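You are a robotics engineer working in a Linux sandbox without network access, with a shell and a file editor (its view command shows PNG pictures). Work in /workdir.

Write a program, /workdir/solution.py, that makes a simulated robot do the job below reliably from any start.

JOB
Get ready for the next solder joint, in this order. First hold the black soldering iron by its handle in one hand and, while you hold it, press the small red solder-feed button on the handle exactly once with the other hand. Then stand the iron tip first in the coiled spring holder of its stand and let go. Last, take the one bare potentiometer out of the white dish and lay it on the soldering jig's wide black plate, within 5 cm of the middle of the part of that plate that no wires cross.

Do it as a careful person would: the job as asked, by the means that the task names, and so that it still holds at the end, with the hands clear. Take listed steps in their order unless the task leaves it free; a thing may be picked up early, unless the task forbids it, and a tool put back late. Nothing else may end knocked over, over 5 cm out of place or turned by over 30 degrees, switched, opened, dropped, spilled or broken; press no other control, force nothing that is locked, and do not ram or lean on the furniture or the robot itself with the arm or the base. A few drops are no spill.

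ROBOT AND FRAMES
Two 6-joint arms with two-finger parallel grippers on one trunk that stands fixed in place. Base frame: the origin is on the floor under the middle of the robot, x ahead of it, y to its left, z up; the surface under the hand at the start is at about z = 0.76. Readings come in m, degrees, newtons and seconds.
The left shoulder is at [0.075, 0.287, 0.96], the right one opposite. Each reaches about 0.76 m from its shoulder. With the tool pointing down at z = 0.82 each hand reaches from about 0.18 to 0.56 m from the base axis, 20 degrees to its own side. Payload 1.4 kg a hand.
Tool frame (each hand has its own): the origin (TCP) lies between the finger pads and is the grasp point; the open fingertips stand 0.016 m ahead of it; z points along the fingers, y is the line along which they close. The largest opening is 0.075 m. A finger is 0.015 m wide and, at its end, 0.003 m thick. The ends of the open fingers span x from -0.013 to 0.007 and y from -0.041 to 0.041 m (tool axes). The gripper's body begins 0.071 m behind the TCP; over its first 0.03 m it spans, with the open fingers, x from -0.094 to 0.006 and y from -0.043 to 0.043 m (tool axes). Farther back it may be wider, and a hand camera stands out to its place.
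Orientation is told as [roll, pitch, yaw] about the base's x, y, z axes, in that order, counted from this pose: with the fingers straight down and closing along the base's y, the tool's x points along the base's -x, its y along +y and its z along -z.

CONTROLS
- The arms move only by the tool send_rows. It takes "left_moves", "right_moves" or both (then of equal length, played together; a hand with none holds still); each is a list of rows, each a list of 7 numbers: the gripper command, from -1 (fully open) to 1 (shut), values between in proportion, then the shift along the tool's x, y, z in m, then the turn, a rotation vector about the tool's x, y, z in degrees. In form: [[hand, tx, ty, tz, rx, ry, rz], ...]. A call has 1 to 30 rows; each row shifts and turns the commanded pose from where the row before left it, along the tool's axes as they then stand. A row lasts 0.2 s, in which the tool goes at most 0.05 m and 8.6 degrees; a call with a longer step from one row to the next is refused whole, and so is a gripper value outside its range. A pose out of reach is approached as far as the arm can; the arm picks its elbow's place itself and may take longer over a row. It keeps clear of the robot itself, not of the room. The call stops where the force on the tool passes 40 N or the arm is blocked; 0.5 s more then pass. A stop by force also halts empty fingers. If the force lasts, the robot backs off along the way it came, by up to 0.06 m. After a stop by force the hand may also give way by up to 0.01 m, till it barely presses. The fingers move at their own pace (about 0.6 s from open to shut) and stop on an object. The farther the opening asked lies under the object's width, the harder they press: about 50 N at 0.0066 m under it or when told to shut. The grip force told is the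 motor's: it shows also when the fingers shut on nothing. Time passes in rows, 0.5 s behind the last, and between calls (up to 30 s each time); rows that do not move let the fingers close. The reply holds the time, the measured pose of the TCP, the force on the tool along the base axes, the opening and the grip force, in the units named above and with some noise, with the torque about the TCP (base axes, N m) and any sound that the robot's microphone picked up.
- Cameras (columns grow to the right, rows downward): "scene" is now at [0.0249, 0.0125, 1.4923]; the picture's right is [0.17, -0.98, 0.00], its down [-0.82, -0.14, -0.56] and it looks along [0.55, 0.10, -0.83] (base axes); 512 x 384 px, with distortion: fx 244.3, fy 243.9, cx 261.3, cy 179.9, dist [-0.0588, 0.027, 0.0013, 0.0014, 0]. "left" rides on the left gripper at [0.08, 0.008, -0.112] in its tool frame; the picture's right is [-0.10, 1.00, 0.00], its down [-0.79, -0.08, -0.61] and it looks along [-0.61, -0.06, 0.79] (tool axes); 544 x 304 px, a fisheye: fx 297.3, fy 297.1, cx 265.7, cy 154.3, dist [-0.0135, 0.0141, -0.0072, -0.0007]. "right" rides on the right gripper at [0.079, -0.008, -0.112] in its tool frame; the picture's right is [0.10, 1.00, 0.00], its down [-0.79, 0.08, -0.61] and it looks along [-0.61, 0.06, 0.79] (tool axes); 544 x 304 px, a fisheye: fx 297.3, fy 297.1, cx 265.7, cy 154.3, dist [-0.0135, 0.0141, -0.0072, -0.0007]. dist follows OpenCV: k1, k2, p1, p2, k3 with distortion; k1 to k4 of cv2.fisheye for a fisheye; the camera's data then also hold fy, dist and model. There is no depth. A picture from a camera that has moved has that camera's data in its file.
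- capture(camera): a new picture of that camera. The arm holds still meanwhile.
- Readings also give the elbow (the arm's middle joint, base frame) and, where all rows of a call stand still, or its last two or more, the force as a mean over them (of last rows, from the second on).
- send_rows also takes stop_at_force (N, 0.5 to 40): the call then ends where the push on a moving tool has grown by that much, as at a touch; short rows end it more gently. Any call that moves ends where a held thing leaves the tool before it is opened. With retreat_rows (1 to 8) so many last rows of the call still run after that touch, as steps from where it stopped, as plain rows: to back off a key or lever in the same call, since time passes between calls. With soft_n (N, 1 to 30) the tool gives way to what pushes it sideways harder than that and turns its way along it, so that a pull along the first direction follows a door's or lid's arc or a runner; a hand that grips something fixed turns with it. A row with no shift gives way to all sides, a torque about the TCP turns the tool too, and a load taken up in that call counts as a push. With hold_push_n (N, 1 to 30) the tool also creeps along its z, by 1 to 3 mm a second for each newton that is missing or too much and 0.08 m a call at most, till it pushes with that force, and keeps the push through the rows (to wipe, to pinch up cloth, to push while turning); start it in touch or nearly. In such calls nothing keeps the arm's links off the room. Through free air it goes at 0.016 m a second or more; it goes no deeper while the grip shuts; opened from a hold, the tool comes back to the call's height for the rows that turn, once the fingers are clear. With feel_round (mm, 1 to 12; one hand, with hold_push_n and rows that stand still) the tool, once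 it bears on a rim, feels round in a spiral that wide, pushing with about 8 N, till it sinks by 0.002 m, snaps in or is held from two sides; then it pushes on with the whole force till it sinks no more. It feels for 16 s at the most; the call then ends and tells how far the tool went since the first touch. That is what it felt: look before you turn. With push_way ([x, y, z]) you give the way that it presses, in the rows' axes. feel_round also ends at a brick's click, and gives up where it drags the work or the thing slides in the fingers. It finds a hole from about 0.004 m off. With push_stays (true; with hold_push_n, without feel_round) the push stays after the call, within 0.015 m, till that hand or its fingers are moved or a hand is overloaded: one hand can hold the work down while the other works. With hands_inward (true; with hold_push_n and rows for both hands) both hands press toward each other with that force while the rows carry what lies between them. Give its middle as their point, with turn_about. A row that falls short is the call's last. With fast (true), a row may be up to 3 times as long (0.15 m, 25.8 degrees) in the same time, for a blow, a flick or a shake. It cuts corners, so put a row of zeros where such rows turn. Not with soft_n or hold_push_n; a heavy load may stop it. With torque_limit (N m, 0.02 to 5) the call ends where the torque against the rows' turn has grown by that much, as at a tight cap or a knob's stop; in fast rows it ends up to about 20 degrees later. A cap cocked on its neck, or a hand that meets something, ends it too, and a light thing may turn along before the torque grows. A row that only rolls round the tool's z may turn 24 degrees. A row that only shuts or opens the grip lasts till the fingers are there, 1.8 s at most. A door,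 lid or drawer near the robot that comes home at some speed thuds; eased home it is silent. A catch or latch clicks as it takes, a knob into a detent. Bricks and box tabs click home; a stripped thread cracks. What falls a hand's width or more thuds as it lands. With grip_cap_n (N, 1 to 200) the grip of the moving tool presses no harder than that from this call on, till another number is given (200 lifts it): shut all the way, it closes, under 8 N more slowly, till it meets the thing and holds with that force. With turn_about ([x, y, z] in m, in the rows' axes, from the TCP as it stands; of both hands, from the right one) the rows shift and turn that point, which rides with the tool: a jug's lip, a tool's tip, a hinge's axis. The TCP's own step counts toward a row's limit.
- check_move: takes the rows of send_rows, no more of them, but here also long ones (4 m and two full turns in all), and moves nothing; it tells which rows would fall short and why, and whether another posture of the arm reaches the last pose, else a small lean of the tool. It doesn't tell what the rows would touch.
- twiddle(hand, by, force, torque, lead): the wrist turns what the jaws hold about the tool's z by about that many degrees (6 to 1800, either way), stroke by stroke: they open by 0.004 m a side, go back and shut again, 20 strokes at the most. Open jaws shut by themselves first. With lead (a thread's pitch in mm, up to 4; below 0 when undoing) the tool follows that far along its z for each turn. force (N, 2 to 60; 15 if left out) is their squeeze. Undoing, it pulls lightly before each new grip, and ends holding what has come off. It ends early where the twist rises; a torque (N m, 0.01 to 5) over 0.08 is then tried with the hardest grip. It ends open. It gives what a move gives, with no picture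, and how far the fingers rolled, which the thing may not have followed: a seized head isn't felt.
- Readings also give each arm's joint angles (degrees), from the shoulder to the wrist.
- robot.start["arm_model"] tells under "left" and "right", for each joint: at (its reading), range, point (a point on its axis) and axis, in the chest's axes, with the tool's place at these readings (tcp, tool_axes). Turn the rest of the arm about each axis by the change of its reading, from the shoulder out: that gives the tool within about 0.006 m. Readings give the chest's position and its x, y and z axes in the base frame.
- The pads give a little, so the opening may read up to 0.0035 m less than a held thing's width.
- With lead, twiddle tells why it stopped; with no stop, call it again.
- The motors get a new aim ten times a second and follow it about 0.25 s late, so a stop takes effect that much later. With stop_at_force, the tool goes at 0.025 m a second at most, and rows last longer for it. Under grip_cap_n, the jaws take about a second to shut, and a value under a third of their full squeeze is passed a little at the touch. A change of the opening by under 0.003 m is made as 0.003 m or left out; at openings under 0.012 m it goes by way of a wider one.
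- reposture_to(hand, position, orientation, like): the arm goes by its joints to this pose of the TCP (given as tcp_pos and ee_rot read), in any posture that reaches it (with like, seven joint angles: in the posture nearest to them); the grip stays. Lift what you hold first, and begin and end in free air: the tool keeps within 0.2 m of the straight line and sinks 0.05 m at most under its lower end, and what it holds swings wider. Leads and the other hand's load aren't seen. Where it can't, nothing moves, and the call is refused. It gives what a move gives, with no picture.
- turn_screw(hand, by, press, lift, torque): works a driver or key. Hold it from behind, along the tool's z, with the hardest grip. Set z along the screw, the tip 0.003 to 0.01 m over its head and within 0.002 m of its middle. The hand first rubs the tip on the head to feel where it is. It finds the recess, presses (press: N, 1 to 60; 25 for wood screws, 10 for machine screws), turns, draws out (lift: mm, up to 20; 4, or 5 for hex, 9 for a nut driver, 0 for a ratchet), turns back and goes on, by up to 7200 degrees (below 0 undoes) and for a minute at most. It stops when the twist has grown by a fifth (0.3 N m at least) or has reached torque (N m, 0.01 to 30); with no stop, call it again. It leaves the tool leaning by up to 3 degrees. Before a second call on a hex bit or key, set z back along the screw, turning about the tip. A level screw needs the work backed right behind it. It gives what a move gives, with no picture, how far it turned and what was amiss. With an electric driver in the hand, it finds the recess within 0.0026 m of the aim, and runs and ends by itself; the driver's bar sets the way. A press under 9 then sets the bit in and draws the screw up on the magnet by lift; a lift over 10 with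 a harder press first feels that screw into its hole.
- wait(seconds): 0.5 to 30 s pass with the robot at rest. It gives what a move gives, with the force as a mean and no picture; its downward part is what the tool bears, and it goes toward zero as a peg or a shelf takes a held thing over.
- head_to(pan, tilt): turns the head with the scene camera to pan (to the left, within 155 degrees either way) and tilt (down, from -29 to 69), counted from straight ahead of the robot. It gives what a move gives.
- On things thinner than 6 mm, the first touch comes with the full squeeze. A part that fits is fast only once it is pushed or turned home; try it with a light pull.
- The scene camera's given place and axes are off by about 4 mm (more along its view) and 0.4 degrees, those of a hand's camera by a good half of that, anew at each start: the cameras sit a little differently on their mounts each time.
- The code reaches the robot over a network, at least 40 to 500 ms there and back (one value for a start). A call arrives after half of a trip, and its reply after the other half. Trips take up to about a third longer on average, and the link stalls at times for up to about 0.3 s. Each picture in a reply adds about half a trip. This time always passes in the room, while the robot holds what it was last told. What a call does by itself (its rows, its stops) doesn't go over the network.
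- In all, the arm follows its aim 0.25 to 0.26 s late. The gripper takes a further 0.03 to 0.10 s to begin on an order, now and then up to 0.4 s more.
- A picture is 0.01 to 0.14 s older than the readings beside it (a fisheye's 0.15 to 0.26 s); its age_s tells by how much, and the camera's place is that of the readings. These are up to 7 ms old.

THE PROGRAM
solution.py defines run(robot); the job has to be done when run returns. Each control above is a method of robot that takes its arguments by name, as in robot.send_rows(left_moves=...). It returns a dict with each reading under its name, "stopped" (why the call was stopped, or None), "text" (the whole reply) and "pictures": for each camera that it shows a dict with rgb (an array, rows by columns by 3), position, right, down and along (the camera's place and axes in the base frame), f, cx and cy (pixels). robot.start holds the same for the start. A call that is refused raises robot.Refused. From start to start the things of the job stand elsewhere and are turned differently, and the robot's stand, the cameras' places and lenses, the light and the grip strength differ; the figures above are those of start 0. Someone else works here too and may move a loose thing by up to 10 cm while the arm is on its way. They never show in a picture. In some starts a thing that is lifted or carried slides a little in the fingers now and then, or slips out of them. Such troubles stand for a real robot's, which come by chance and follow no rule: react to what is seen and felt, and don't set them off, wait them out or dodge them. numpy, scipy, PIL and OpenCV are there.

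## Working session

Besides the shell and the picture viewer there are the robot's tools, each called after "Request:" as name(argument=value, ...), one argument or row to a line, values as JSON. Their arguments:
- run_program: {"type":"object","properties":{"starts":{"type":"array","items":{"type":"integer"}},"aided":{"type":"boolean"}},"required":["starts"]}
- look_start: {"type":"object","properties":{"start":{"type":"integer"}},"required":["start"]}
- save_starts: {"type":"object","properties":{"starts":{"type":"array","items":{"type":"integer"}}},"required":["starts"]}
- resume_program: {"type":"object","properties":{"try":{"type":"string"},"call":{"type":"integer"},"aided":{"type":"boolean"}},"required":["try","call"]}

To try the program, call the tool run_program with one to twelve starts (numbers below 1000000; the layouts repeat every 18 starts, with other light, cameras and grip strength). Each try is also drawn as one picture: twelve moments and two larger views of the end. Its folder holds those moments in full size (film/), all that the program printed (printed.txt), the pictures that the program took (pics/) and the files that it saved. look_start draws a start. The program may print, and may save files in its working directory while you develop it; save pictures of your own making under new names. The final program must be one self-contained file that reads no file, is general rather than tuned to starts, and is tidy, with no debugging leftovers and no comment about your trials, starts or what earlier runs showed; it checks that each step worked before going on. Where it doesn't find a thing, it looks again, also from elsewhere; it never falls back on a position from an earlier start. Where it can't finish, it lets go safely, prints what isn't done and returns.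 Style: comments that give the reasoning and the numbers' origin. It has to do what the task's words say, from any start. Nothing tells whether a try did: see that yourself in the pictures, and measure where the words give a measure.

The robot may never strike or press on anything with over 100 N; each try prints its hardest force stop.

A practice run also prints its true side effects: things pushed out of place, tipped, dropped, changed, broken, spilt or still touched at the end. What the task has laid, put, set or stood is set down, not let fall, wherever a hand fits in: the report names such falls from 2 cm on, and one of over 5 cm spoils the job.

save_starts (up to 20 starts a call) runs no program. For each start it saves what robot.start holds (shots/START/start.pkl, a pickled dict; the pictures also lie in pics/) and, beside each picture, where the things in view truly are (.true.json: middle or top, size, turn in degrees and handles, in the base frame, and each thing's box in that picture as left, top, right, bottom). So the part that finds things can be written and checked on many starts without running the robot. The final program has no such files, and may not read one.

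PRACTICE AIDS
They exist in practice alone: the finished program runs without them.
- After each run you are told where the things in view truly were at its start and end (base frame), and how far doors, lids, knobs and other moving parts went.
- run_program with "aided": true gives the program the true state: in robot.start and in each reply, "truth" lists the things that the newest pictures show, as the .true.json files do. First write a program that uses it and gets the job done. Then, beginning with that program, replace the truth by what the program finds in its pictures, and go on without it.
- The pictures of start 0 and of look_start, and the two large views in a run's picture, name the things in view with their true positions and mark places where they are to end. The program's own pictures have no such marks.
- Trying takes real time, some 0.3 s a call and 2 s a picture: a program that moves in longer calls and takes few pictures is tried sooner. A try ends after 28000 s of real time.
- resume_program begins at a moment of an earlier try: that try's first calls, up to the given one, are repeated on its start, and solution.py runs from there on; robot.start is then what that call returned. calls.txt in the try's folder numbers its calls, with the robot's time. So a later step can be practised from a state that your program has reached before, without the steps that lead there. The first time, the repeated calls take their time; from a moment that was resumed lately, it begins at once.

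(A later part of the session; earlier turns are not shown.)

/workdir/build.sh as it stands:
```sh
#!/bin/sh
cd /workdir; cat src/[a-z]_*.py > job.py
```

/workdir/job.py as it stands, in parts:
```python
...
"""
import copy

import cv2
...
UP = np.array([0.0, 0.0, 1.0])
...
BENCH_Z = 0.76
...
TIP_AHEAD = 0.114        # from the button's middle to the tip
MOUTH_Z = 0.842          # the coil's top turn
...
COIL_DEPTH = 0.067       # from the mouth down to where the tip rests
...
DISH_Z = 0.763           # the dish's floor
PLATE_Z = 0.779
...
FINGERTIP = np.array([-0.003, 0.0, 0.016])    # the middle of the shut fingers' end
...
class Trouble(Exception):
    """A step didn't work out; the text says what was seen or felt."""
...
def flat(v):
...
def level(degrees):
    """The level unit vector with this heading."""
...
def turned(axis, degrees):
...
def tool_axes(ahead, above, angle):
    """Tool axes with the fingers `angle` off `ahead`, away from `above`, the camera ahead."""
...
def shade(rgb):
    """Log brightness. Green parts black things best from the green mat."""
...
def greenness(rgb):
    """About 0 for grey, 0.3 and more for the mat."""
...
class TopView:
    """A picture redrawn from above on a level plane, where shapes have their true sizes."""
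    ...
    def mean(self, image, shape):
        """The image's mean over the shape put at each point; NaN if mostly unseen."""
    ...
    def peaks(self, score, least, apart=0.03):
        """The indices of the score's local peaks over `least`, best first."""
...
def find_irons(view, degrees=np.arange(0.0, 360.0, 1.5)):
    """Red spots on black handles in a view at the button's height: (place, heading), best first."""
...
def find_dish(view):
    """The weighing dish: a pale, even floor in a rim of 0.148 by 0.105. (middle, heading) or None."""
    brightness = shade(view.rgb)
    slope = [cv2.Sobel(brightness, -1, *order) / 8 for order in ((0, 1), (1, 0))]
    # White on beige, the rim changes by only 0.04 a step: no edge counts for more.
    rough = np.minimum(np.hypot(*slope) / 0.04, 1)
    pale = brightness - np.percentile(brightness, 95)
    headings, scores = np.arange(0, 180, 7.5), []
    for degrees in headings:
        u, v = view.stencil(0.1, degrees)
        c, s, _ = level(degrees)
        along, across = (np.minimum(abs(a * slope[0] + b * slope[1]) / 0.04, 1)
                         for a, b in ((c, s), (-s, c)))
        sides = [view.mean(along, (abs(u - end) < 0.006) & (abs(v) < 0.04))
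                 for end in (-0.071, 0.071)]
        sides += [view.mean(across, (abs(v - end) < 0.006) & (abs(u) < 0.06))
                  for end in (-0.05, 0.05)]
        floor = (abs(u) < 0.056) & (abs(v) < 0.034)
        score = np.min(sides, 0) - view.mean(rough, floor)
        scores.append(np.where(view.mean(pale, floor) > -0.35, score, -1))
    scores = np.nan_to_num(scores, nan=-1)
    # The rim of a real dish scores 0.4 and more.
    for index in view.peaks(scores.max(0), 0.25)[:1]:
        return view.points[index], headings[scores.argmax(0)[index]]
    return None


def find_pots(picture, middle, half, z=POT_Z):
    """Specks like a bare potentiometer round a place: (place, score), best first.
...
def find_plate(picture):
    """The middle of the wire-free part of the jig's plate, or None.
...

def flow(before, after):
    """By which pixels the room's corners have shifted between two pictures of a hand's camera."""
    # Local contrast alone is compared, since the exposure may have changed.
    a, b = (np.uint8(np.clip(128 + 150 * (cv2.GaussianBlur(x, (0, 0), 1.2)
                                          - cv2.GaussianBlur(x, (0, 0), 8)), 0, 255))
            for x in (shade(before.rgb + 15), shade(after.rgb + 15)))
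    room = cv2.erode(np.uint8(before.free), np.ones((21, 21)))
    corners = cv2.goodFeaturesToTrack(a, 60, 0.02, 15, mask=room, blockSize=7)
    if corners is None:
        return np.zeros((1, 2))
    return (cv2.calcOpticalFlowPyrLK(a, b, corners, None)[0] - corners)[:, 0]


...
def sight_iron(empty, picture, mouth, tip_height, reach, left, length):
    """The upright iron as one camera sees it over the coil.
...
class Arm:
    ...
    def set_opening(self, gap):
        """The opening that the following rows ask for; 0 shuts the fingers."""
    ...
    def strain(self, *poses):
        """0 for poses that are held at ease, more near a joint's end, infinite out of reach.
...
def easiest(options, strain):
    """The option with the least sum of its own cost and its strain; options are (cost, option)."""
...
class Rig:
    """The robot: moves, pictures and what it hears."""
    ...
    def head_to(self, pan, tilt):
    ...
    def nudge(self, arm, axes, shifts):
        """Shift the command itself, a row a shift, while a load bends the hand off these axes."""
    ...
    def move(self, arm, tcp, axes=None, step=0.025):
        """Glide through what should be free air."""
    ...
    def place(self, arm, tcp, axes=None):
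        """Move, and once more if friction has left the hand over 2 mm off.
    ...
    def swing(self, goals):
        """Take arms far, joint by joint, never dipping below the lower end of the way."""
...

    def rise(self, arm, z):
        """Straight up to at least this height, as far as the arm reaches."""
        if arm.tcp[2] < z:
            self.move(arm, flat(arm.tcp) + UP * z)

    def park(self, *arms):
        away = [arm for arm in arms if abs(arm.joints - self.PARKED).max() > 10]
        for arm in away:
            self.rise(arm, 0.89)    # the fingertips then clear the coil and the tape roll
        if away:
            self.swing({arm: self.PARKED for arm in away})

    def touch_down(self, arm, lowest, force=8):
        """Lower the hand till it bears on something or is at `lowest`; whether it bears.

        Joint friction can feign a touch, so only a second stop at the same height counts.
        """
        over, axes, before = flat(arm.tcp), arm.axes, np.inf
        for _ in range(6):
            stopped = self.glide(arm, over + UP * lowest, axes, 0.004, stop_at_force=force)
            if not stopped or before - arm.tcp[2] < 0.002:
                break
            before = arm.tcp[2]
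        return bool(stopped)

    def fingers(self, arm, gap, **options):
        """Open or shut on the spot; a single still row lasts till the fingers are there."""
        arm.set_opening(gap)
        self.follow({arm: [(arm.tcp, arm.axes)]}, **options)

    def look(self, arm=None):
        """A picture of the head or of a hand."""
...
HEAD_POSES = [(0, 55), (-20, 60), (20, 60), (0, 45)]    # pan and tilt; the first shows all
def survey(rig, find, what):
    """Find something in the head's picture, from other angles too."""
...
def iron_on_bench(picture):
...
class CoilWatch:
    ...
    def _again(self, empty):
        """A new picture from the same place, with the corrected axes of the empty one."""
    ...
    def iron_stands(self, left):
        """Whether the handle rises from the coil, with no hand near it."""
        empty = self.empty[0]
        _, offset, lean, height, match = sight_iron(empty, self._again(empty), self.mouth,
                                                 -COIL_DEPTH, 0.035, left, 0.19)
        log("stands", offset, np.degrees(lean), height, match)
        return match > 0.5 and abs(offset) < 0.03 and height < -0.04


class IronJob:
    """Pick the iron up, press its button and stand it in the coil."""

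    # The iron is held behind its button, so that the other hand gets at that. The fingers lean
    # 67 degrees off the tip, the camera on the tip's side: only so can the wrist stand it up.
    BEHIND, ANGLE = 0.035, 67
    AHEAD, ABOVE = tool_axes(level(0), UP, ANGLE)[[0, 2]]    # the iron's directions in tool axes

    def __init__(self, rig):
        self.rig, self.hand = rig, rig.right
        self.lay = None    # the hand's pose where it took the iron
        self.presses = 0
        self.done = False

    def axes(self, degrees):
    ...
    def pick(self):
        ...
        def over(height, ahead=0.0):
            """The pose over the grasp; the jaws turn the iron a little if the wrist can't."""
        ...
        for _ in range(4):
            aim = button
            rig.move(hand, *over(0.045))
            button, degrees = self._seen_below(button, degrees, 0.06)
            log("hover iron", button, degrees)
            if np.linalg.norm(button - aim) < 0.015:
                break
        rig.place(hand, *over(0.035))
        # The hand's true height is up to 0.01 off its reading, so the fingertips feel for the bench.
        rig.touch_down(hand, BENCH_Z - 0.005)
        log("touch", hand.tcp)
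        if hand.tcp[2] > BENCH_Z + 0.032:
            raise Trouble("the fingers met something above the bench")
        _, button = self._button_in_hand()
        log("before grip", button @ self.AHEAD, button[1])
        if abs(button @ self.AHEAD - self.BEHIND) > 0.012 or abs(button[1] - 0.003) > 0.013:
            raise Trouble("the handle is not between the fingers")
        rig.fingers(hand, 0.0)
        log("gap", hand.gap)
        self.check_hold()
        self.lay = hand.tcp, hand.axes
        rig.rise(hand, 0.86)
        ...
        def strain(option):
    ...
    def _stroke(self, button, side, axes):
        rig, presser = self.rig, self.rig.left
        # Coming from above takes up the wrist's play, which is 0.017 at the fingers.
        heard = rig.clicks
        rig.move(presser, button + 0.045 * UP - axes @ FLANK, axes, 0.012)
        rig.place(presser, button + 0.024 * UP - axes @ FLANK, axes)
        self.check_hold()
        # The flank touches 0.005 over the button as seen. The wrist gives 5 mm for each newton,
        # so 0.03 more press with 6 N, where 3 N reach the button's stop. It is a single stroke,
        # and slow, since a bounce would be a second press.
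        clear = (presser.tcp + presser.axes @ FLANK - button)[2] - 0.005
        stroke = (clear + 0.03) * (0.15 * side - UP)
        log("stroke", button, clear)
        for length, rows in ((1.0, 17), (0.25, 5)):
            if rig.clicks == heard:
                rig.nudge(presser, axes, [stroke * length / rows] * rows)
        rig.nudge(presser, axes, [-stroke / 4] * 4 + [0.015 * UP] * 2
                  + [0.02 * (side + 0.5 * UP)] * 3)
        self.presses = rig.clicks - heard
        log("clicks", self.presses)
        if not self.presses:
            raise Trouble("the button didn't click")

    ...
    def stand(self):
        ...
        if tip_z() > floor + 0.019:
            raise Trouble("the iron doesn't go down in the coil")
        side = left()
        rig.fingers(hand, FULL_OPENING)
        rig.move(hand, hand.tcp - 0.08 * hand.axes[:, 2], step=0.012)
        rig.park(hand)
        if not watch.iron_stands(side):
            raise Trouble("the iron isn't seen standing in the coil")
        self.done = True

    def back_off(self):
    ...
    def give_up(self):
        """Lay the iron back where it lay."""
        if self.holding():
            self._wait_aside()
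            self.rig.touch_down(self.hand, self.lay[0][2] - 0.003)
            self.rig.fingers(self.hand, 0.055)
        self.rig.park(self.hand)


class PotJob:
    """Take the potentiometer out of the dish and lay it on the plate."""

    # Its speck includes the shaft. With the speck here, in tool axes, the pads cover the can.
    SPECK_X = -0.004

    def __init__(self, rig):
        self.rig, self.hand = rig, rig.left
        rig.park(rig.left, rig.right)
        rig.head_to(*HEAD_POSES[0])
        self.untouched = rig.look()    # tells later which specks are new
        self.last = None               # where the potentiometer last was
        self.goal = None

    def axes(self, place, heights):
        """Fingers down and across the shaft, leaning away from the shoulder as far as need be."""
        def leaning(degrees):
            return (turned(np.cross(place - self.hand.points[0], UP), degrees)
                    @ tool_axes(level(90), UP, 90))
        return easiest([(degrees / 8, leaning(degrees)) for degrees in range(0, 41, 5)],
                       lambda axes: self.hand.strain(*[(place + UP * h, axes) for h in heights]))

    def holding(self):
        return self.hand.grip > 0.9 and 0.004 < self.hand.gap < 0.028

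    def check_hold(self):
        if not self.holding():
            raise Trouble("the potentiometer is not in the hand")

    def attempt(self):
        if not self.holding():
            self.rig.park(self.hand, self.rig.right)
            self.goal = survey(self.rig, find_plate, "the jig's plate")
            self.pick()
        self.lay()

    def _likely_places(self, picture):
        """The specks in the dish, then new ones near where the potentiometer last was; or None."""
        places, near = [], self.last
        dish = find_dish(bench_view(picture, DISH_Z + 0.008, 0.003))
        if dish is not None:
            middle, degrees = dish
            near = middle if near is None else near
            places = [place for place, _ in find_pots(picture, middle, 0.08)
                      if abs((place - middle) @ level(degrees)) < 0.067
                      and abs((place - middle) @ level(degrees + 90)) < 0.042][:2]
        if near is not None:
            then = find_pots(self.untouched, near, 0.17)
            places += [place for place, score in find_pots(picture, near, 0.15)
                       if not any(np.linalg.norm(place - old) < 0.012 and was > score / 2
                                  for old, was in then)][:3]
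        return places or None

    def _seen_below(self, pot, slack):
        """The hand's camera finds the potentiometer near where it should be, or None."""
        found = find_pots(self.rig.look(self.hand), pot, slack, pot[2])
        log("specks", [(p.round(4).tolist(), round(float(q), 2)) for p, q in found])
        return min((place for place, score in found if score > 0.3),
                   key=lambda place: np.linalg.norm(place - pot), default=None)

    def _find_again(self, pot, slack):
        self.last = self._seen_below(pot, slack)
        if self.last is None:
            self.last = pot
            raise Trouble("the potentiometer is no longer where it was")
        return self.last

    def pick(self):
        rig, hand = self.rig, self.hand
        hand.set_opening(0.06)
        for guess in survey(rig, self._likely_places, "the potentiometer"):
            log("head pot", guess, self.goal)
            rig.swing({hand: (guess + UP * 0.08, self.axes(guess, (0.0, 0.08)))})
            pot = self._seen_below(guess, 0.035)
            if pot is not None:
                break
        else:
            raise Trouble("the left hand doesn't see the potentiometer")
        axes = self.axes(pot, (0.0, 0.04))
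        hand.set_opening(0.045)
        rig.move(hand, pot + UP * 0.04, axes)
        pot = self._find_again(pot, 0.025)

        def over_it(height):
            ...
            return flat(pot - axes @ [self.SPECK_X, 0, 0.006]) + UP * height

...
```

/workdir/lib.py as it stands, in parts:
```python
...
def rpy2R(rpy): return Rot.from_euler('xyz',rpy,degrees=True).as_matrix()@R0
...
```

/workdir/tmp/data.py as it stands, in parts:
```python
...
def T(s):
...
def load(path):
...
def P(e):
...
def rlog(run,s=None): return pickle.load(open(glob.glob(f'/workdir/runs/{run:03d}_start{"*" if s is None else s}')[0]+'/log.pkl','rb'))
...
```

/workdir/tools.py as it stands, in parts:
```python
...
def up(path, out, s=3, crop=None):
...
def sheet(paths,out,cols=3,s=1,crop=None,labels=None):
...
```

```bash
cd /workdir; python - <<'E'
import re
def sub(path,old,new):
    s=open(path).read(); assert s.count(old)==1,(path,s.count(old),old[:60]); open(path,'w').write(s.replace(old,new))
def between(path,a,b,new):
    s=open(path).read(); i=s.index(a); j=s.index(b,i) if b else len(s); open(path,'w').write(s[:i]+new+s[j:])
C,D,B='src/c_motion.py','src/d_job.py','src/b_vision.py'
between(C,'    def rise(','    def park(','''    def rise(self, arm, z):
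        """Straight up to this height. Friction eats up to 0.02 of a move that turns back."""
        for _ in range(2):
            if arm.tcp[2] < z - 0.005:
                self.move(arm, flat(arm.tcp) + UP * z)

''')
between(C,'    def touch_down(','    def fingers(','''    def touch_down(self, arm, expected):
        """Lower the hand till it rests lightly on something, with the TCP near this height.

        Joint friction drowns a light touch in the force reading, but not in the height: three
        steps of 0.0015 lower a free hand by 0.003 and more, a resting one by under 0.001.
        The arm is so soft that these steps press with about 2 N.
        """
        highest = expected + 0.012    # the hand truly hangs up to 0.01 under its reading
        if arm.tcp[2] > highest + 0.008:
            self.move(arm, flat(arm.tcp) + UP * (highest + 0.005), step=0.003)
        heights = [arm.tcp[2]]
        while heights[-1] > expected - 0.009:
            stopped = self.nudge(arm, arm.axes, [-0.0015 * UP])
            if stopped:
                raise Trouble(f"the {arm.side} hand was stopped: {stopped}")
            heights.append(arm.tcp[2])
            # Until the hand is under way, the steps may only be taking up the joints' friction.
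            steps = 3 if heights[-1] < min(highest, heights[0] - 0.003) else 12
            if len(heights) > steps and heights[-1 - steps] - heights[-1] < 0.0015:
                break
        log("creep", np.round((np.array(heights) - expected) * 1000, 1))
        if heights[-1] > highest:
            raise Trouble(f"the {arm.side} hand met something on its way down")

''')
sub(B,'''    # The rim of a real dish scores 0.4 and more.
    for index in view.peaks(scores.max(0), 0.25)[:1]:''','''    # The rim of a real dish scores 0.4 and more.
    for index in view.peaks(scores.max(0), 0.28)[:1]:''')
sub(D,'''        # The hand's true height is up to 0.01 off its reading, so the fingertips feel for the bench.
        rig.touch_down(hand, BENCH_Z - 0.005)
        log("touch", hand.tcp)
        if hand.tcp[2] > BENCH_Z + 0.032:
            raise Trouble("the fingers met something above the bench")
''','''        rig.touch_down(hand, over(0.0)[0][2])
''')
sub(D,"for length, rows in ((1.0, 17), (0.25, 5)):","for length, rows in ((1.0, 25), (0.25, 7)):")
sub(D,"return match > 0.5 and abs(offset)","return match > 0.35 and abs(offset)")
sub(D,"self.rig.touch_down(self.hand, self.lay[0][2] - 0.003)","self.rig.touch_down(self.hand, self.lay[0][2])")
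sub(D,"        self.done = False\n","")
sub(D,"        self.done = True\n","")
between(D,'class PotJob:',None,'''class PotJob:
    """Take the potentiometer out of the dish and lay it on the plate."""

    NAME = "laying the potentiometer on the jig's plate"
    # Its speck includes the shaft. With the speck here, in tool axes, the pads cover the can.
    SPECK = np.array([-0.004, 0.0, 0.013])
    CARRY = 0.035    # over the dish's floor, whose rim is 0.018 high

    def __init__(self, rig):
        self.rig, self.hand = rig, rig.left
        rig.park(rig.left, rig.right)
        rig.head_to(*HEAD_POSES[0])
        self.untouched = rig.look()    # tells later which specks are new
        self.last = None               # where the potentiometer last was
        self.goal = None               # the middle of the plate's free part
        self.taken = None              # the hand's pose where it took the potentiometer
        self.over_ground = None        # the TCP's height over the ground there

    def axes(self, place, heights):
        """Fingers down and across the shaft, leaning away from the shoulder as far as need be."""
        def leaning(degrees):
            return (turned(np.cross(place - self.hand.points[0], UP), degrees)
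                    @ tool_axes(level(90), UP, 90))
        return easiest([(degrees / 8, leaning(degrees)) for degrees in range(0, 41, 5)],
                       lambda axes: self.hand.strain(*[(place + UP * h, axes) for h in heights]))

    def holding(self):
        return self.hand.grip > 0.9 and 0.004 < self.hand.gap < 0.028    # the can is 0.014 wide

    def check_hold(self):
        if not self.holding():
            raise Trouble("the potentiometer is not in the hand")

    def attempt(self):
        if not self.holding():
            self.pick()
        self.lay()

    def _likely_places(self, picture):
        """The specks in the dish, then new ones near where the potentiometer last was; or None."""
        places, near = [], self.last
        # Only the left arm's side is searched; sheets of paper elsewhere look much like a dish.
        dish = find_dish(TopView(picture, (0.47, 0.3), (0.33, 0.28), DISH_Z + 0.008, 0.003))
        if dish is not None:
            middle, degrees = dish
            near = middle if near is None else near
            places = [place for place, _ in find_pots(picture, middle, 0.08)
                      if abs((place - middle) @ level(degrees)) < 0.067
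                      and abs((place - middle) @ level(degrees + 90)) < 0.042][:2]
        if near is not None:
            then = find_pots(self.untouched, near, 0.17)
            places += [place for place, score in find_pots(picture, near, 0.15)
                       if not any(np.linalg.norm(place - old) < 0.012 and was > score / 2
                                  for old, was in then)][:3]
        return places or None

    def _seen_below(self, pot, slack):
        """The hand's camera finds the potentiometer near where it should be, or None."""
        found = find_pots(self.rig.look(self.hand), pot, slack, pot[2])
        log("specks", [(p.round(4).tolist(), round(float(q), 2)) for p, q in found])
        return min((place for place, score in found if score > 0.3),
                   key=lambda place: np.linalg.norm(place - pot), default=None)

    def _find(self):
        """Bring the hand over the potentiometer. Returns its place and the ground's height."""
        rig, hand = self.rig, self.hand
        rig.park(hand, rig.right)
        hand.set_opening(0.06)
        for guess in survey(rig, self._likely_places, "the potentiometer"):
            log("head pot", guess)
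            ground = DISH_Z
            if self.goal is not None and (abs(guess - self.goal) < [0.05, 0.09, 1]).all():
                ground = PLATE_Z    # it has slipped onto the plate
            guess = guess + UP * (ground - DISH_Z)
            try:
                axes = self.axes(guess, (0.0, 0.08))
            except Trouble:
                continue
            rig.swing({hand: (guess + UP * 0.09, axes)})
            pot = self._seen_below(guess, 0.04)
            if pot is not None:
                return pot, ground
        raise Trouble("the left hand doesn't see the potentiometer")

    def pick(self):
        rig, hand = self.rig, self.hand
        self.last, ground = self._find()
        axes = self.axes(self.last, (0.0, 0.04))

        def tcp_height(gap):
            """With the lower fingertip on the ground."""
            return ground + max(-(axes @ (FINGERTIP + [0, y, 0]))[2]
                                for y in (-gap / 2 - 0.003, gap / 2 + 0.003))

        def astray():
            return flat(self.last - hand.tcp - hand.axes @ self.SPECK)

        # Down in stages, with a look after each. Never up: the wrist would swing 0.01 aside.
        hand.set_opening(0.04)
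        for clear, step, slack in ((0.045, 0.008, 0.01), (0.028, 0.004, 0.005), (0.014, 0.003, 0.003)):
            for _ in range(5):
                height = min(tcp_height(0.04) + clear, hand.tcp[2])
                rig.move(hand, flat(self.last - axes @ self.SPECK) + UP * height, axes, step)
                pot = self._seen_below(self.last, 0.025)
                if pot is None:
                    raise Trouble("the potentiometer is no longer where it was")
                self.last = pot
                log("stage", clear, round((hand.tcp[2] - tcp_height(0.04)) * 1000, 1), astray() * 1000)
                if np.linalg.norm(astray()) < slack:
                    break
        if np.linalg.norm(astray()) > 0.006:
            raise Trouble("the fingers didn't come round the potentiometer")
        # A finger that rests on the light dish drags it along, so most of the closing comes first.
        # It is gentle, since a hard pinch on the round can would flick it away.
        rig.fingers(hand, 0.026, grip_cap_n=7)
        rig.touch_down(hand, tcp_height(0.026))
        for force in (7, 25):
            rig.fingers(hand, 0.0, grip_cap_n=force)
            log("gap", hand.gap)
            self.check_hold()
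        self.taken, self.over_ground = (hand.tcp, hand.axes), hand.tcp[2] - ground
        rig.rise(hand, DISH_Z + self.over_ground + self.CARRY)
        self.check_hold()

    def _set_down(self, height):
        rig, hand = self.rig, self.hand
        rig.touch_down(hand, height)
        self.check_hold()
        self.last = hand.tcp
        # Wide enough for the fingers to pass it when the wrist swings aside on the way up.
        rig.fingers(hand, 0.045)
        rig.park(hand)

    def lay(self):
        rig, hand = self.rig, self.hand
        self.goal = survey(rig, find_plate, "the jig's plate")
        axes = self.axes(self.goal, (0.015, 0.05))
        rig.move(hand, flat(self.goal) + UP * (DISH_Z + self.over_ground + self.CARRY), axes, 0.015)
        self.check_hold()
        log("over plate", self.goal, hand.tcp, hand.gap)
        if not plate_below(rig.look(hand), hand.tcp + hand.axes @ self.SPECK):
            raise Trouble("the jig's plate is no longer where it was")
        self._set_down(PLATE_Z + self.over_ground)

        def laid(picture):
            goal = find_plate(picture)
            found = [] if goal is None else find_pots(picture, goal, 0.04, PLATE_Z + 0.008)
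            log("laid", goal, found)
            return True if any(score > 0.15 for _, score in found) else None

        survey(rig, laid, "the potentiometer in the middle of the plate")

    def back_off(self):
        """After trouble: the hand out of the head's view, ready for another attempt."""
        rig, hand = self.rig, self.hand
        if self.holding():
            rig.rise(hand, self.taken[0][2] + self.CARRY)
            rig.move(hand, flat(self.taken[0]) + UP * hand.tcp[2], self.taken[1], 0.015)
            return
        if hand.grip > 0.9:
            self.last = hand.tcp
        rig.fingers(hand, 0.04)
        rig.park(hand)

    def give_up(self):
        """Put the potentiometer back where it lay."""
        if self.holding():
            self._set_down(self.taken[0][2])


def carry_out(job, refused):
    """Attempt a job a few times; None when it is done, else what went wrong last."""
    for _ in range(5):
        try:
            return job.attempt()
        except (Trouble, refused) as trouble:
            reason = trouble
        print(f"While {job.NAME}: {reason}.")
        with contextlib.suppress(Trouble, refused):
            job.back_off()
    with contextlib.suppress(Trouble, refused):
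        job.give_up()
    return reason


def run(robot):
    rig = Rig(robot)
    iron, pot = IronJob(rig), PotJob(rig)
    for job in (iron, pot):
        reason = carry_out(job, robot.Refused)
        if reason is not None:
            print(f"Not done: {job.NAME}, since {reason}.")
    if iron.presses != 1:
        print(f"Not done: one press of the feed button; it clicked {iron.presses} times.")
''')
sub(D,'''    """Pick the iron up, press its button and stand it in the coil."""

''','''    """Pick the iron up, press its button and stand it in the coil."""

    NAME = "pressing the iron's button and standing it in its coil"
''')
sub('src/a_geom.py','import copy\n','import contextlib\nimport copy\n')
sub(B,'def flow(before','''def plate_below(picture, place):
    """Whether a hand's camera sees the black plate all round this place."""
    view = TopView(picture, place, 0.022, PLATE_Z, 0.002)
    dark = shade(view.rgb) < np.percentile(shade(picture.rgb), 95) - 0.55
    share = np.average(dark & (greenness(view.rgb) < 0.15), weights=view.seen + 1e-9)
    log("plate share", share, view.seen.mean())
    return share > 0.5


def flow(before''')
E
./build.sh; cd tmp; cat > t4.py <<'E'
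from data import *
import job; job.log=lambda *a: print('   ',*[round(float(v),2) if not isinstance(v,str) else v for v in a],end='')
ims=[]
for run,s in [(17,1),(17,7)]+[(18,s) for s in (19,20,24,25,26,29,31,32,35)]:
    M=rlog(run,s)
    for e in M:
        if e['tag']=='over plate':
            tcp=np.array(e['read']['left_tcp_pos']); ax=rpy2R(e['read']['left_ee_rot']); pic=P(e); pl=tcp+ax@PotJob.SPECK
            for off in ([0,0,0],[0.05,0,0],[-0.05,0,0],[0,0.03,0]): plate_below(pic,pl+off)
            print(); ims.append(e['pic']['rgb'])
sheet(ims[:6],'/workdir/tmp/a.png',3,0.8)
for run,s in [(17,1),(17,5)]:
    for e in rlog(run,s):
        if e['cam']=='scene' and e['tag'] in('head pot','laid'): print(run,s,iron_on_bench(P(e)))
H=pickle.load(open('heads.pkl','rb'))
class J: last=None; untouched=None
for run,s,e in H:
    J.untouched=P(e); pl=PotJob._likely_places(J,P(e)); print(((pl[0]-T(s)['pot'])[:2]*1000).round(),len(pl),end=' ')
E
python t4.py
```

```text
    plate share 0.94 0.72    plate share 0.99 1.0    plate share 0.98 0.98    plate share 1.0 1.0
    plate share 0.91 0.71    plate share 0.97 1.0    plate share 0.77 0.98    plate share 0.67 1.0
    plate share 1.0 0.74    plate share 0.97 1.0    plate share 1.0 0.97    plate share 1.0 1.0
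    plate share 0.97 0.73    plate share 0.99 1.0    plate share 0.91 0.99    plate share 1.0 1.0
    plate share 0.99 0.76    plate share 0.98 1.0    plate share 0.97 0.99    plate share 0.68 1.0
    plate share 1.0 0.67    plate share 0.98 1.0    plate share 0.8 0.98    plate share 0.64 1.0
    plate share 1.0 0.73    plate share 0.99 1.0    plate share 0.75 0.98    plate share 1.0 1.0
    plate share 0.95 0.66    plate share 0.96 1.0    plate share 1.0 0.97    plate share 0.71 1.0
    plate share 1.0 0.7    plate share 0.99 1.0    plate share 0.67 0.98    plate share 1.0 1.0
    plate share 1.0 0.63    plate share 0.95 1.0    plate share 1.0 0.99    plate share 0.99 1.0
    plate share 0.99 0.71    plate share 0.99 1.0    plate share 0.86 0.98    plate share 1.0 1.0
[-1. -7.] 1 [-10.  -5.] 1 [-10.  -3.] 1 [6. 7.] 1 [-6. -4.] 2 [  1. -10.] 1 [11.  1.] 1 [ 5. -7.] 1 [-2.  4.] 2 [-4.  0.] 1 [2. 7.] 1 [ 2. -1.] 2 [-1. -6.] 1 [-1.  4.] 1 [0. 5.] 1 [ 3. -0.] 1 [1. 1.] 1 [5. 4.] 1 [ 1. -0.] 1 [-2. -8.] 1 [ 1. -0.] 2 [ 2. -3.] 1 [4. 9.] 2 [-11.  -8.] 1 [14. -4.] 2 [-1. -5.] 1 [-1.  4.] 1 [ 3. -0.] 1 [1. 1.] 2 [ 1. -0.] 1 [ 1. -0.] 2 [14. -3.] 1 [-1.  4.] 1 
```

View /workdir/tmp/a.png

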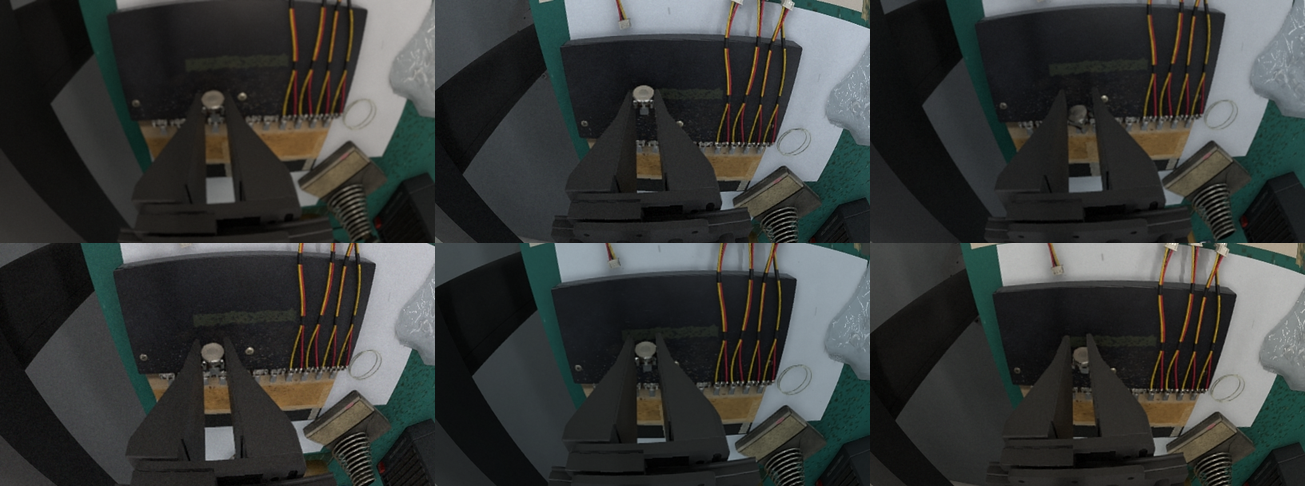

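```bash
cd /workdir; cat > tmp/ed.py <<'E'
def sub(path,old,new):
    s=open(path).read(); assert s.count(old)==1,(path,s.count(old),old[:60]); open(path,'w').write(s.replace(old,new))
def between(path,a,b,new):
    s=open(path).read(); i=s.index(a); j=s.index(b,i) if b else len(s); open(path,'w').write(s[:i]+new+s[j:])
A,B,C,D=['/workdir/src/'+n for n in ('a_geom.py','b_vision.py','c_motion.py','d_job.py')]
E
cd tmp; python - <<'E'
from ed import *
between(D,'    def _seen_below(self, pot, slack):','    def pick(self):\n        rig, hand = self.rig, self.hand\n        self.last','''    @staticmethod
    def _seen_below(picture, pot, slack):
        """The potentiometer in the hand's picture, near where it should be; or None."""
        found = find_pots(picture, pot, slack, pot[2])
        log("specks", [(p.round(4).tolist(), round(float(q), 2)) for p, q in found])
        return min((place for place, score in found if score > 0.3),
                   key=lambda place: np.linalg.norm(place - pot), default=None)

    def _find(self):
        """Bring the hand over the potentiometer. Returns its place and the ground's height."""
        rig, hand = self.rig, self.hand
        rig.park(hand, rig.right)
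        hand.set_opening(0.06)
        for guess in survey(rig, self._likely_places, "the potentiometer"):
            log("head pot", guess)
            try:
                axes = self.axes(guess, (0.0, 0.09))
            except Trouble:
                continue
            rig.swing({hand: (guess + UP * 0.09, axes)})
            picture = rig.look(hand)
            ground = PLATE_Z if plate_below(picture, guess) else DISH_Z    # after a slip, either
            pot = self._seen_below(picture, guess + UP * (ground - DISH_Z), 0.04)
            if pot is not None:
                return pot, ground
        raise Trouble("the left hand doesn't see the potentiometer")

''')
sub(D,"pot = self._seen_below(self.last, 0.025)","pot = self._seen_below(rig.look(hand), self.last, 0.025)")
sub(D,"        self.goal = None               # the middle of the plate's free part\n","")
s=open(D).read().replace("self.goal","goal"); open(D,'w').write(s)
sub(D,'''            goal = find_plate(picture)
            found = [] if goal is None else find_pots(picture, goal, 0.04, PLATE_Z + 0.008)
            log("laid", goal, found)''','''            middle = find_plate(picture)
            found = [] if middle is None else find_pots(picture, middle, 0.04, PLATE_Z + 0.008)
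            log("laid", middle, found)''')
E
cd ..; ./build.sh; python -m pyflakes job.py 2>/dev/null | grep -v "'log'"; cp tmp/wrapper.py solution.py; cd tmp; cat > t4.py <<'E'
from data import *
import job; job.log=lambda *a: None
for run,s in [(17,1),(17,5),(17,7)]:
    E=[e for e in rlog(run,s) if e['cam']=='scene']
    print(run,s,[iron_on_bench(P(e)) for e in E[-2:]])
for s in (19,23,25,32):
    e=[e for e in rlog(21,s if s!=0 else 19) if e['tag']=='specks'][0]; print(plate_below(P(e),T(s)['pot']))
E
python t4.py
```

```text
17 1 [(array([ 0.547, -0.245,  0.784]), np.float64(173.22084453329072)), (array([ 0.547, -0.245,  0.784]), np.float64(172.4771105242195))]
17 5 [(array([ 0.798, -0.313,  0.784]), np.float64(147.6991883920059)), (array([ 0.799, -0.315,  0.784]), np.float64(148.64930638265227))]
17 7 [(array([ 0.418, -0.183,  0.784]), np.float64(105.91368674885865)), (array([ 0.418, -0.182,  0.784]), np.float64(104.78751528973928))]
False
False
False
False
```

```bash
cd /workdir/tmp; python - <<'E'
from ed import *
between(D,'    def iron_stands(','class IronJob','''    def iron_stands(self, left):
        """Whether the left camera sees the handle rise from the coil, or the head its button."""
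        empty = self.empty[0]
        _, offset, lean, height, match = sight_iron(empty, self._again(empty), self.mouth,
                                                    -COIL_DEPTH, 0.035, left, 0.19)
        log("stands", offset, np.degrees(lean), height, match)
        if match > 0.45 and abs(offset) < 0.03 and height < -0.04:
            return True
        view = TopView(self.rig.look(), self.mouth, 0.07, MOUTH_Z - COIL_DEPTH + TIP_AHEAD, 0.002)
        return any(np.linalg.norm(flat(button - self.mouth)) < 0.04 for button, _ in find_irons(view))


''')
E
../build.sh; cat > t4.py <<'E'
from data import *
for run,s in [(17,1),(17,5),(17,7),(16,None),(15,None)]:
    try: E=[e for e in rlog(run,s) if e['cam']=='scene']
    except Exception: continue
    if s is None: continue
    for e in E[:1]+E[-1:]:
        m=T(s)['mouth']; v=TopView(P(e),m,0.07,MOUTH_Z-COIL_DEPTH+TIP_AHEAD,0.002); print(run,s,[(b-m) for b,_ in find_irons(v)])
E
python t4.py
```

```text
17 1 []
17 1 [array([0.007, 0.007, 0.047])]
17 5 []
17 5 [array([0.008, 0.012, 0.047])]
17 7 []
17 7 []
```

Request:
run_program(
  starts=[36,37,38,39,40,41,43,44,47,49,50,52],
)

```text
start 36: the program ran to its end; ended at 251 s after 212 calls; force stops 0; side effects: lead was pushed out of place; lead was pushed out of place; picture: runs/022_start36/film.png
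truly, at the start (base frame, m): soldering iron middle [0.353, -0.209, 0.771], turned 106.0 degrees; solder feed button middle [0.356, -0.208, 0.782], slid to -0.0 (shut 0.0, open 0.002); spring holder top [0.564, -0.116, 0.777], turned -90.0 degrees; jig-held potentiometer middle [0.52, 0.286, 0.773], turned -90.0 degrees; black jig plate top [0.38, 0.095, 0.779], turned -95.0 degrees; jig-held potentiometer middle [0.345, 0.048, 0.772], turned -95.0 degrees; jig-held potentiometer middle [0.361, 0.046, 0.772], turned -95.0 degrees; short paper sheet middle [0.387, -0.158, 0.76], its own corners [[0.311, -0.076, 0.76], [0.297, -0.216, 0.761], [0.461, -0.234, 0.76], [0.479, -0.106, 0.76]], 100% lying open; potentiometer shaft middle [0.344, 0.036, 0.77], turned to 150.0 degrees (shut 0.0, open 300.0); jig-held potentiometer middle [0.376, 0.045, 0.772], turned -95.0 degrees; potentiometer shaft middle [0.36, 0.034, 0.77], turned to 150.0 degrees (shut 0.0, open 300.0); lead plug middle [0.377, 0.156, 0.763], turned to -0.1 degrees (shut 0.0, open 100.0); potentiometer shaft middle [0.375, 0.033, 0.77], turned to 150.0 degrees (shut 0.0, open 300.0); jig-held potentiometer middle [0.392, 0.044, 0.772], turned -95.0 degrees; potentiometer shaft middle [0.391, 0.031, 0.77], turned to 150.0 degrees (shut 0.0, open 300.0); jig-held potentiometer middle [0.407, 0.042, 0.772], turned -95.0 degrees
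truly, at the end (base frame, m): soldering iron middle [0.577, -0.11, 0.887], turned -165.0 degrees; solder feed button middle [0.565, -0.112, 0.889], slid to -0.0 (shut 0.0, open 0.002); spring holder top [0.564, -0.116, 0.777], turned -90.0 degrees; jig-held potentiometer middle [0.409, 0.089, 0.787], turned -93.0 degrees; black jig plate top [0.382, 0.095, 0.779], turned -95.0 degrees; lead dish middle [0.405, 0.64, 0.773], turned -90.0 degrees; cream card sheet middle [0.454, 0.362, 0.76], its own corners [[0.314, 0.552, 0.76], [0.31, 0.182, 0.76], [0.593, 0.172, 0.761], [0.597, 0.542, 0.76]], 100% lying open; red wire end middle [0.364, 0.26, 0.762], turned to -0.0 degrees (shut 0.0, open 40.0); yellow wire end middle [0.367, 0.26, 0.762], turned to 0.0 degrees (shut 0.0, open 40.0); wire lead middle [0.366, 0.255, 0.762], turned 95.0 degrees; wire lead middle [0.438, 0.278, 0.765], turned -71.0 degrees; solder feed tube middle [0.53, -0.359, 0.812]; wire lead middle [0.44, 0.275, 0.762], turned -73.0 degrees; red wire end middle [0.441, 0.274, 0.766], turned to -0.0 degrees (shut 0.0, open 40.0); yellow wire end middle [0.44, 0.273, 0.764], turned to -0.1 degrees (shut 0.0, open 40.0); lead wire middle [0.37, 0.22, 0.762], turned to -0.0 degrees (shut 0.0, open 100.0)
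truly, parts that move: solder feed button slides from 0 (shut) to 2 (open) mm: -0 at the start, -0 to 1.9 on the way, -0 at the end; potentiometer shaft turns from 0 (shut) to 300 (open) degrees: 150 at the start, 150 to 150 on the way, 150 at the end; potentiometer shaft turns from 0 (shut) to 300 (open) degrees: 150 at the start, 150 to 150 on the way, 150 at the end; lead plug turns from 0 (shut) to 100 (open) degrees: -0.1 at the start, -0.1 to -0 on the way, 0 at the end; potentiometer shaft turns from 0 (shut) to 300 (open) degrees: 150 at the start, 150 to 150 on the way, 150 at the end; potentiometer shaft turns from 0 (shut) to 300 (open) degrees: 150 at the start, 150 to 150 on the way, 150 at the end; lead plug turns from 0 (shut) to 100 (open) degrees: -0 at the start, -0 to -0 on the way, -0 at the end; lead plug turns from 0 (shut) to 100 (open) degrees: 0 at the start, 0 to 0 on the way, 0 at the end

start 37: the program ran to its end; ended at 270 s after 191 calls; force stops 0; side effects: none; picture: runs/022_start37/film.png
truly, at the start (base frame, m): soldering iron middle [0.269, -0.314, 0.771], turned 102.0 degrees; solder feed button middle [0.273, -0.312, 0.782], slid to -0.0 (shut 0.0, open 0.002); spring holder top [0.464, -0.216, 0.777], turned -90.0 degrees; jig-held potentiometer middle [0.42, 0.186, 0.773], turned -90.0 degrees; black jig plate top [0.28, -0.005, 0.779], turned -95.0 degrees; jig-held potentiometer middle [0.261, -0.054, 0.772], turned -95.0 degrees; jig-held potentiometer middle [0.276, -0.055, 0.772], turned -95.0 degrees; jig-held potentiometer middle [0.245, -0.052, 0.772], turned -95.0 degrees; jig-held potentiometer middle [0.292, -0.056, 0.772], turned -95.0 degrees; potentiometer shaft middle [0.26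, -0.066, 0.77], turned to 150.0 degrees (shut 0.0, open 300.0); potentiometer shaft middle [0.275, -0.067, 0.77], turned to 150.0 degrees (shut 0.0, open 300.0); jig-held potentiometer middle [0.307, -0.058, 0.772], turned -95.0 degrees; potentiometer shaft middle [0.244, -0.064, 0.77], turned to 150.0 degrees (shut 0.0, open 300.0); potentiometer shaft middle [0.291, -0.069, 0.77], turned to 150.0 degrees (shut 0.0, open 300.0); soldering jig middle [0.319, -0.054, 0.77], turned -95.0 degrees; lead wire middle [0.355, -0.028, 0.78], turned to -0.7 degrees (shut 0.0, open 100.0)
truly, at the end (base frame, m): soldering iron middle [0.27, -0.316, 0.771], turned 105.0 degrees; solder feed button middle [0.273, -0.314, 0.782], slid to -0.0 (shut 0.0, open 0.002); spring holder top [0.464, -0.216, 0.777], turned -90.0 degrees; jig-held potentiometer middle [0.29, -0.018, 0.787], turned -89.0 degrees; black jig plate top [0.28, -0.005, 0.779], turned -95.0 degrees; lead plug middle [0.241, 0.522, 0.766], turned to -0.0 degrees (shut 0.0, open 100.0); lead plug middle [0.241, 0.54, 0.766], turned to -0.0 degrees (shut 0.0, open 100.0); lead plug middle [0.241, 0.572, 0.766], turned to -0.0 degrees (shut 0.0, open 100.0); lead dish middle [0.305, 0.54, 0.773], turned -90.0 degrees; kitchen scale tare button middle [0.249, 0.67, 0.779], slid to -0.0 (shut 0.0, open 0.002); iron cable middle [0.334, -0.662, 0.764]; solder feed tube middle [0.306, -0.683, 0.763]; packing tape roll middle [0.413, -0.324, 0.797], turned -90.0 degrees; heat dial middle [0.47, -0.566, 0.795], turned to 162.0 degrees (shut 0.0, open 270.0); spare solder spool middle [0.47, -0.495, 0.775], turned -90.0 degrees; short paper sheet middle [0.287, -0.258, 0.76], its own corners [[0.211, -0.176, 0.76],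 [0.197, -0.316, 0.76], [0.361, -0.334, 0.76], [0.379, -0.206, 0.76]], 100% lying open
truly, parts that move: solder feed button slides from 0 (shut) to 2 (open) mm: -0 at the start, -0 to 1.7 on the way, -0 at the end; potentiometer shaft turns from 0 (shut) to 300 (open) degrees: 150 at the start, 150 to 150 on the way, 150 at the end; potentiometer shaft turns from 0 (shut) to 300 (open) degrees: 150 at the start, 150 to 150 on the way, 150 at the end; potentiometer shaft turns from 0 (shut) to 300 (open) degrees: 150 at the start, 150 to 150 on the way, 150 at the end; potentiometer shaft turns from 0 (shut) to 300 (open) degrees: 150 at the start, 150 to 150 on the way, 150 at the end; lead wire turns from 0 (shut) to 100 (open) degrees: -0.7 at the start, -0.7 to -0 on the way, -0 at the end; lead plug turns from 0 (shut) to 100 (open) degrees: -0 at the start, -0 to -0 on the way, -0 at the end; lead plug turns from 0 (shut) to 100 (open) degrees: -0 at the start, -0 to -0 on the way, -0 at the end

start 38: the program ran to its end; ended at 320 s after 232 calls; force stops 0; side effects: none; picture: runs/022_start38/film.png
truly, at the start (base frame, m): soldering iron middle [0.312, -0.301, 0.771], turned 66.0 degrees; solder feed button middle [0.316, -0.302, 0.782], slid to -0.0 (shut 0.0, open 0.002); spring holder top [0.514, -0.216, 0.777], turned -90.0 degrees; jig-held potentiometer middle [0.47, 0.186, 0.773], turned -90.0 degrees; black jig plate top [0.33, -0.005, 0.779], turned -95.0 degrees; short paper sheet middle [0.337, -0.258, 0.76], its own corners [[0.261, -0.176, 0.76], [0.247, -0.316, 0.76], [0.411, -0.334, 0.76], [0.429, -0.206, 0.76]], 100% lying open; jig-held potentiometer middle [0.295, -0.052, 0.772], turned -95.0 degrees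; lead plug middle [0.327, 0.056, 0.763], turned to -0.1 degrees (shut 0.0, open 100.0); jig-held potentiometer middle [0.311, -0.054, 0.772], turned -95.0 degrees; potentiometer shaft middle [0.294, -0.064, 0.77], turned to 150.0 degrees (shut 0.0, open 300.0); jig-held potentiometer middle [0.326, -0.055, 0.772], turned -95.0 degrees; potentiometer shaft middle [0.31, -0.066, 0.77], turned to 150.0 degrees (shut 0.0, open 300.0); lead wire middle [0.322, 0.1, 0.762], turned to -0.2 degrees (shut 0.0, open 100.0); jig-held potentiometer middle [0.342, -0.056, 0.772], turned -95.0 degrees; potentiometer shaft middle [0.325, -0.067, 0.77], turned to 150.0 degrees (shut 0.0, open 300.0); soldering jig middle [0.369, -0.054, 0.77], turned -95.0 degrees
truly, at the end (base frame, m): soldering iron middle [0.529, -0.209, 0.886], turned -157.0 degrees; solder feed button middle [0.517, -0.207, 0.889], slid to -0.0 (shut 0.0, open 0.002); spring holder top [0.515, -0.215, 0.777], turned -91.0 degrees; jig-held potentiometer middle [0.335, -0.012, 0.787], turned -91.0 degrees; black jig plate top [0.33, -0.005, 0.779], turned -95.0 degrees; lead dish middle [0.355, 0.54, 0.773], turned -90.0 degrees; iron cable middle [0.466, -0.389, 0.85]; kitchen scale tare button middle [0.299, 0.67, 0.779], slid to -0.0 (shut 0.0, open 0.002); solder feed tube middle [0.486, -0.428, 0.81]; short paper sheet middle [0.337, -0.258, 0.76], its own corners [[0.261, -0.176, 0.76], [0.247, -0.316, 0.76], [0.411, -0.334, 0.76], [0.429, -0.206, 0.76]], 100% lying open; packing tape roll middle [0.463, -0.324, 0.797], turned -90.0 degrees; heat dial middle [0.52, -0.566, 0.795], turned to 162.0 degrees (shut 0.0, open 270.0); spare solder spool middle [0.52, -0.495, 0.775], turned -90.0 degrees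; cream card sheet middle [0.404, 0.262, 0.76], its own corners [[0.264, 0.452, 0.76], [0.26, 0.082, 0.76], [0.543, 0.072, 0.761], [0.547, 0.442, 0.76]], 100% lying open; pen cap middle [0.407, -0.251, 0.763], turned 93.0 degrees; kitchen scale middle [0.385, 0.725, 0.769], turned -90.0 degrees
truly, parts that move: solder feed button slides from 0 (shut) to 2 (open) mm: -0 at the start, -0 to 1.9 on the way, -0 at the end; lead plug turns from 0 (shut) to 100 (open) degrees: -0.1 at the start, -0.4 to -0 on the way, -0.2 at the end; potentiometer shaft turns from 0 (shut) to 300 (open) degrees: 150 at the start, 150 to 150 on the way, 150 at the end; potentiometer shaft turns from 0 (shut) to 300 (open) degrees: 150 at the start, 150 to 150 on the way, 150 at the end; lead wire turns from 0 (shut) to 100 (open) degrees: -0.2 at the start, -0.2 to 0 on the way, -0 at the end; potentiometer shaft turns from 0 (shut) to 300 (open) degrees: 150 at the start, 150 to 150 on the way, 150 at the end; lead plug turns from 0 (shut) to 100 (open) degrees: -0 at the start, -0 to -0 on the way, -0 at the end; lead plug turns from 0 (shut) to 100 (open) degrees: -0 at the start, -0 to -0 on the way, -0 at the end

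start 39: the program ran to its end; ended at 196 s after 188 calls; force stops 1, the hardest at 40 N; side effects: tip sponge was pushed out of place; picture: runs/022_start39/film.png
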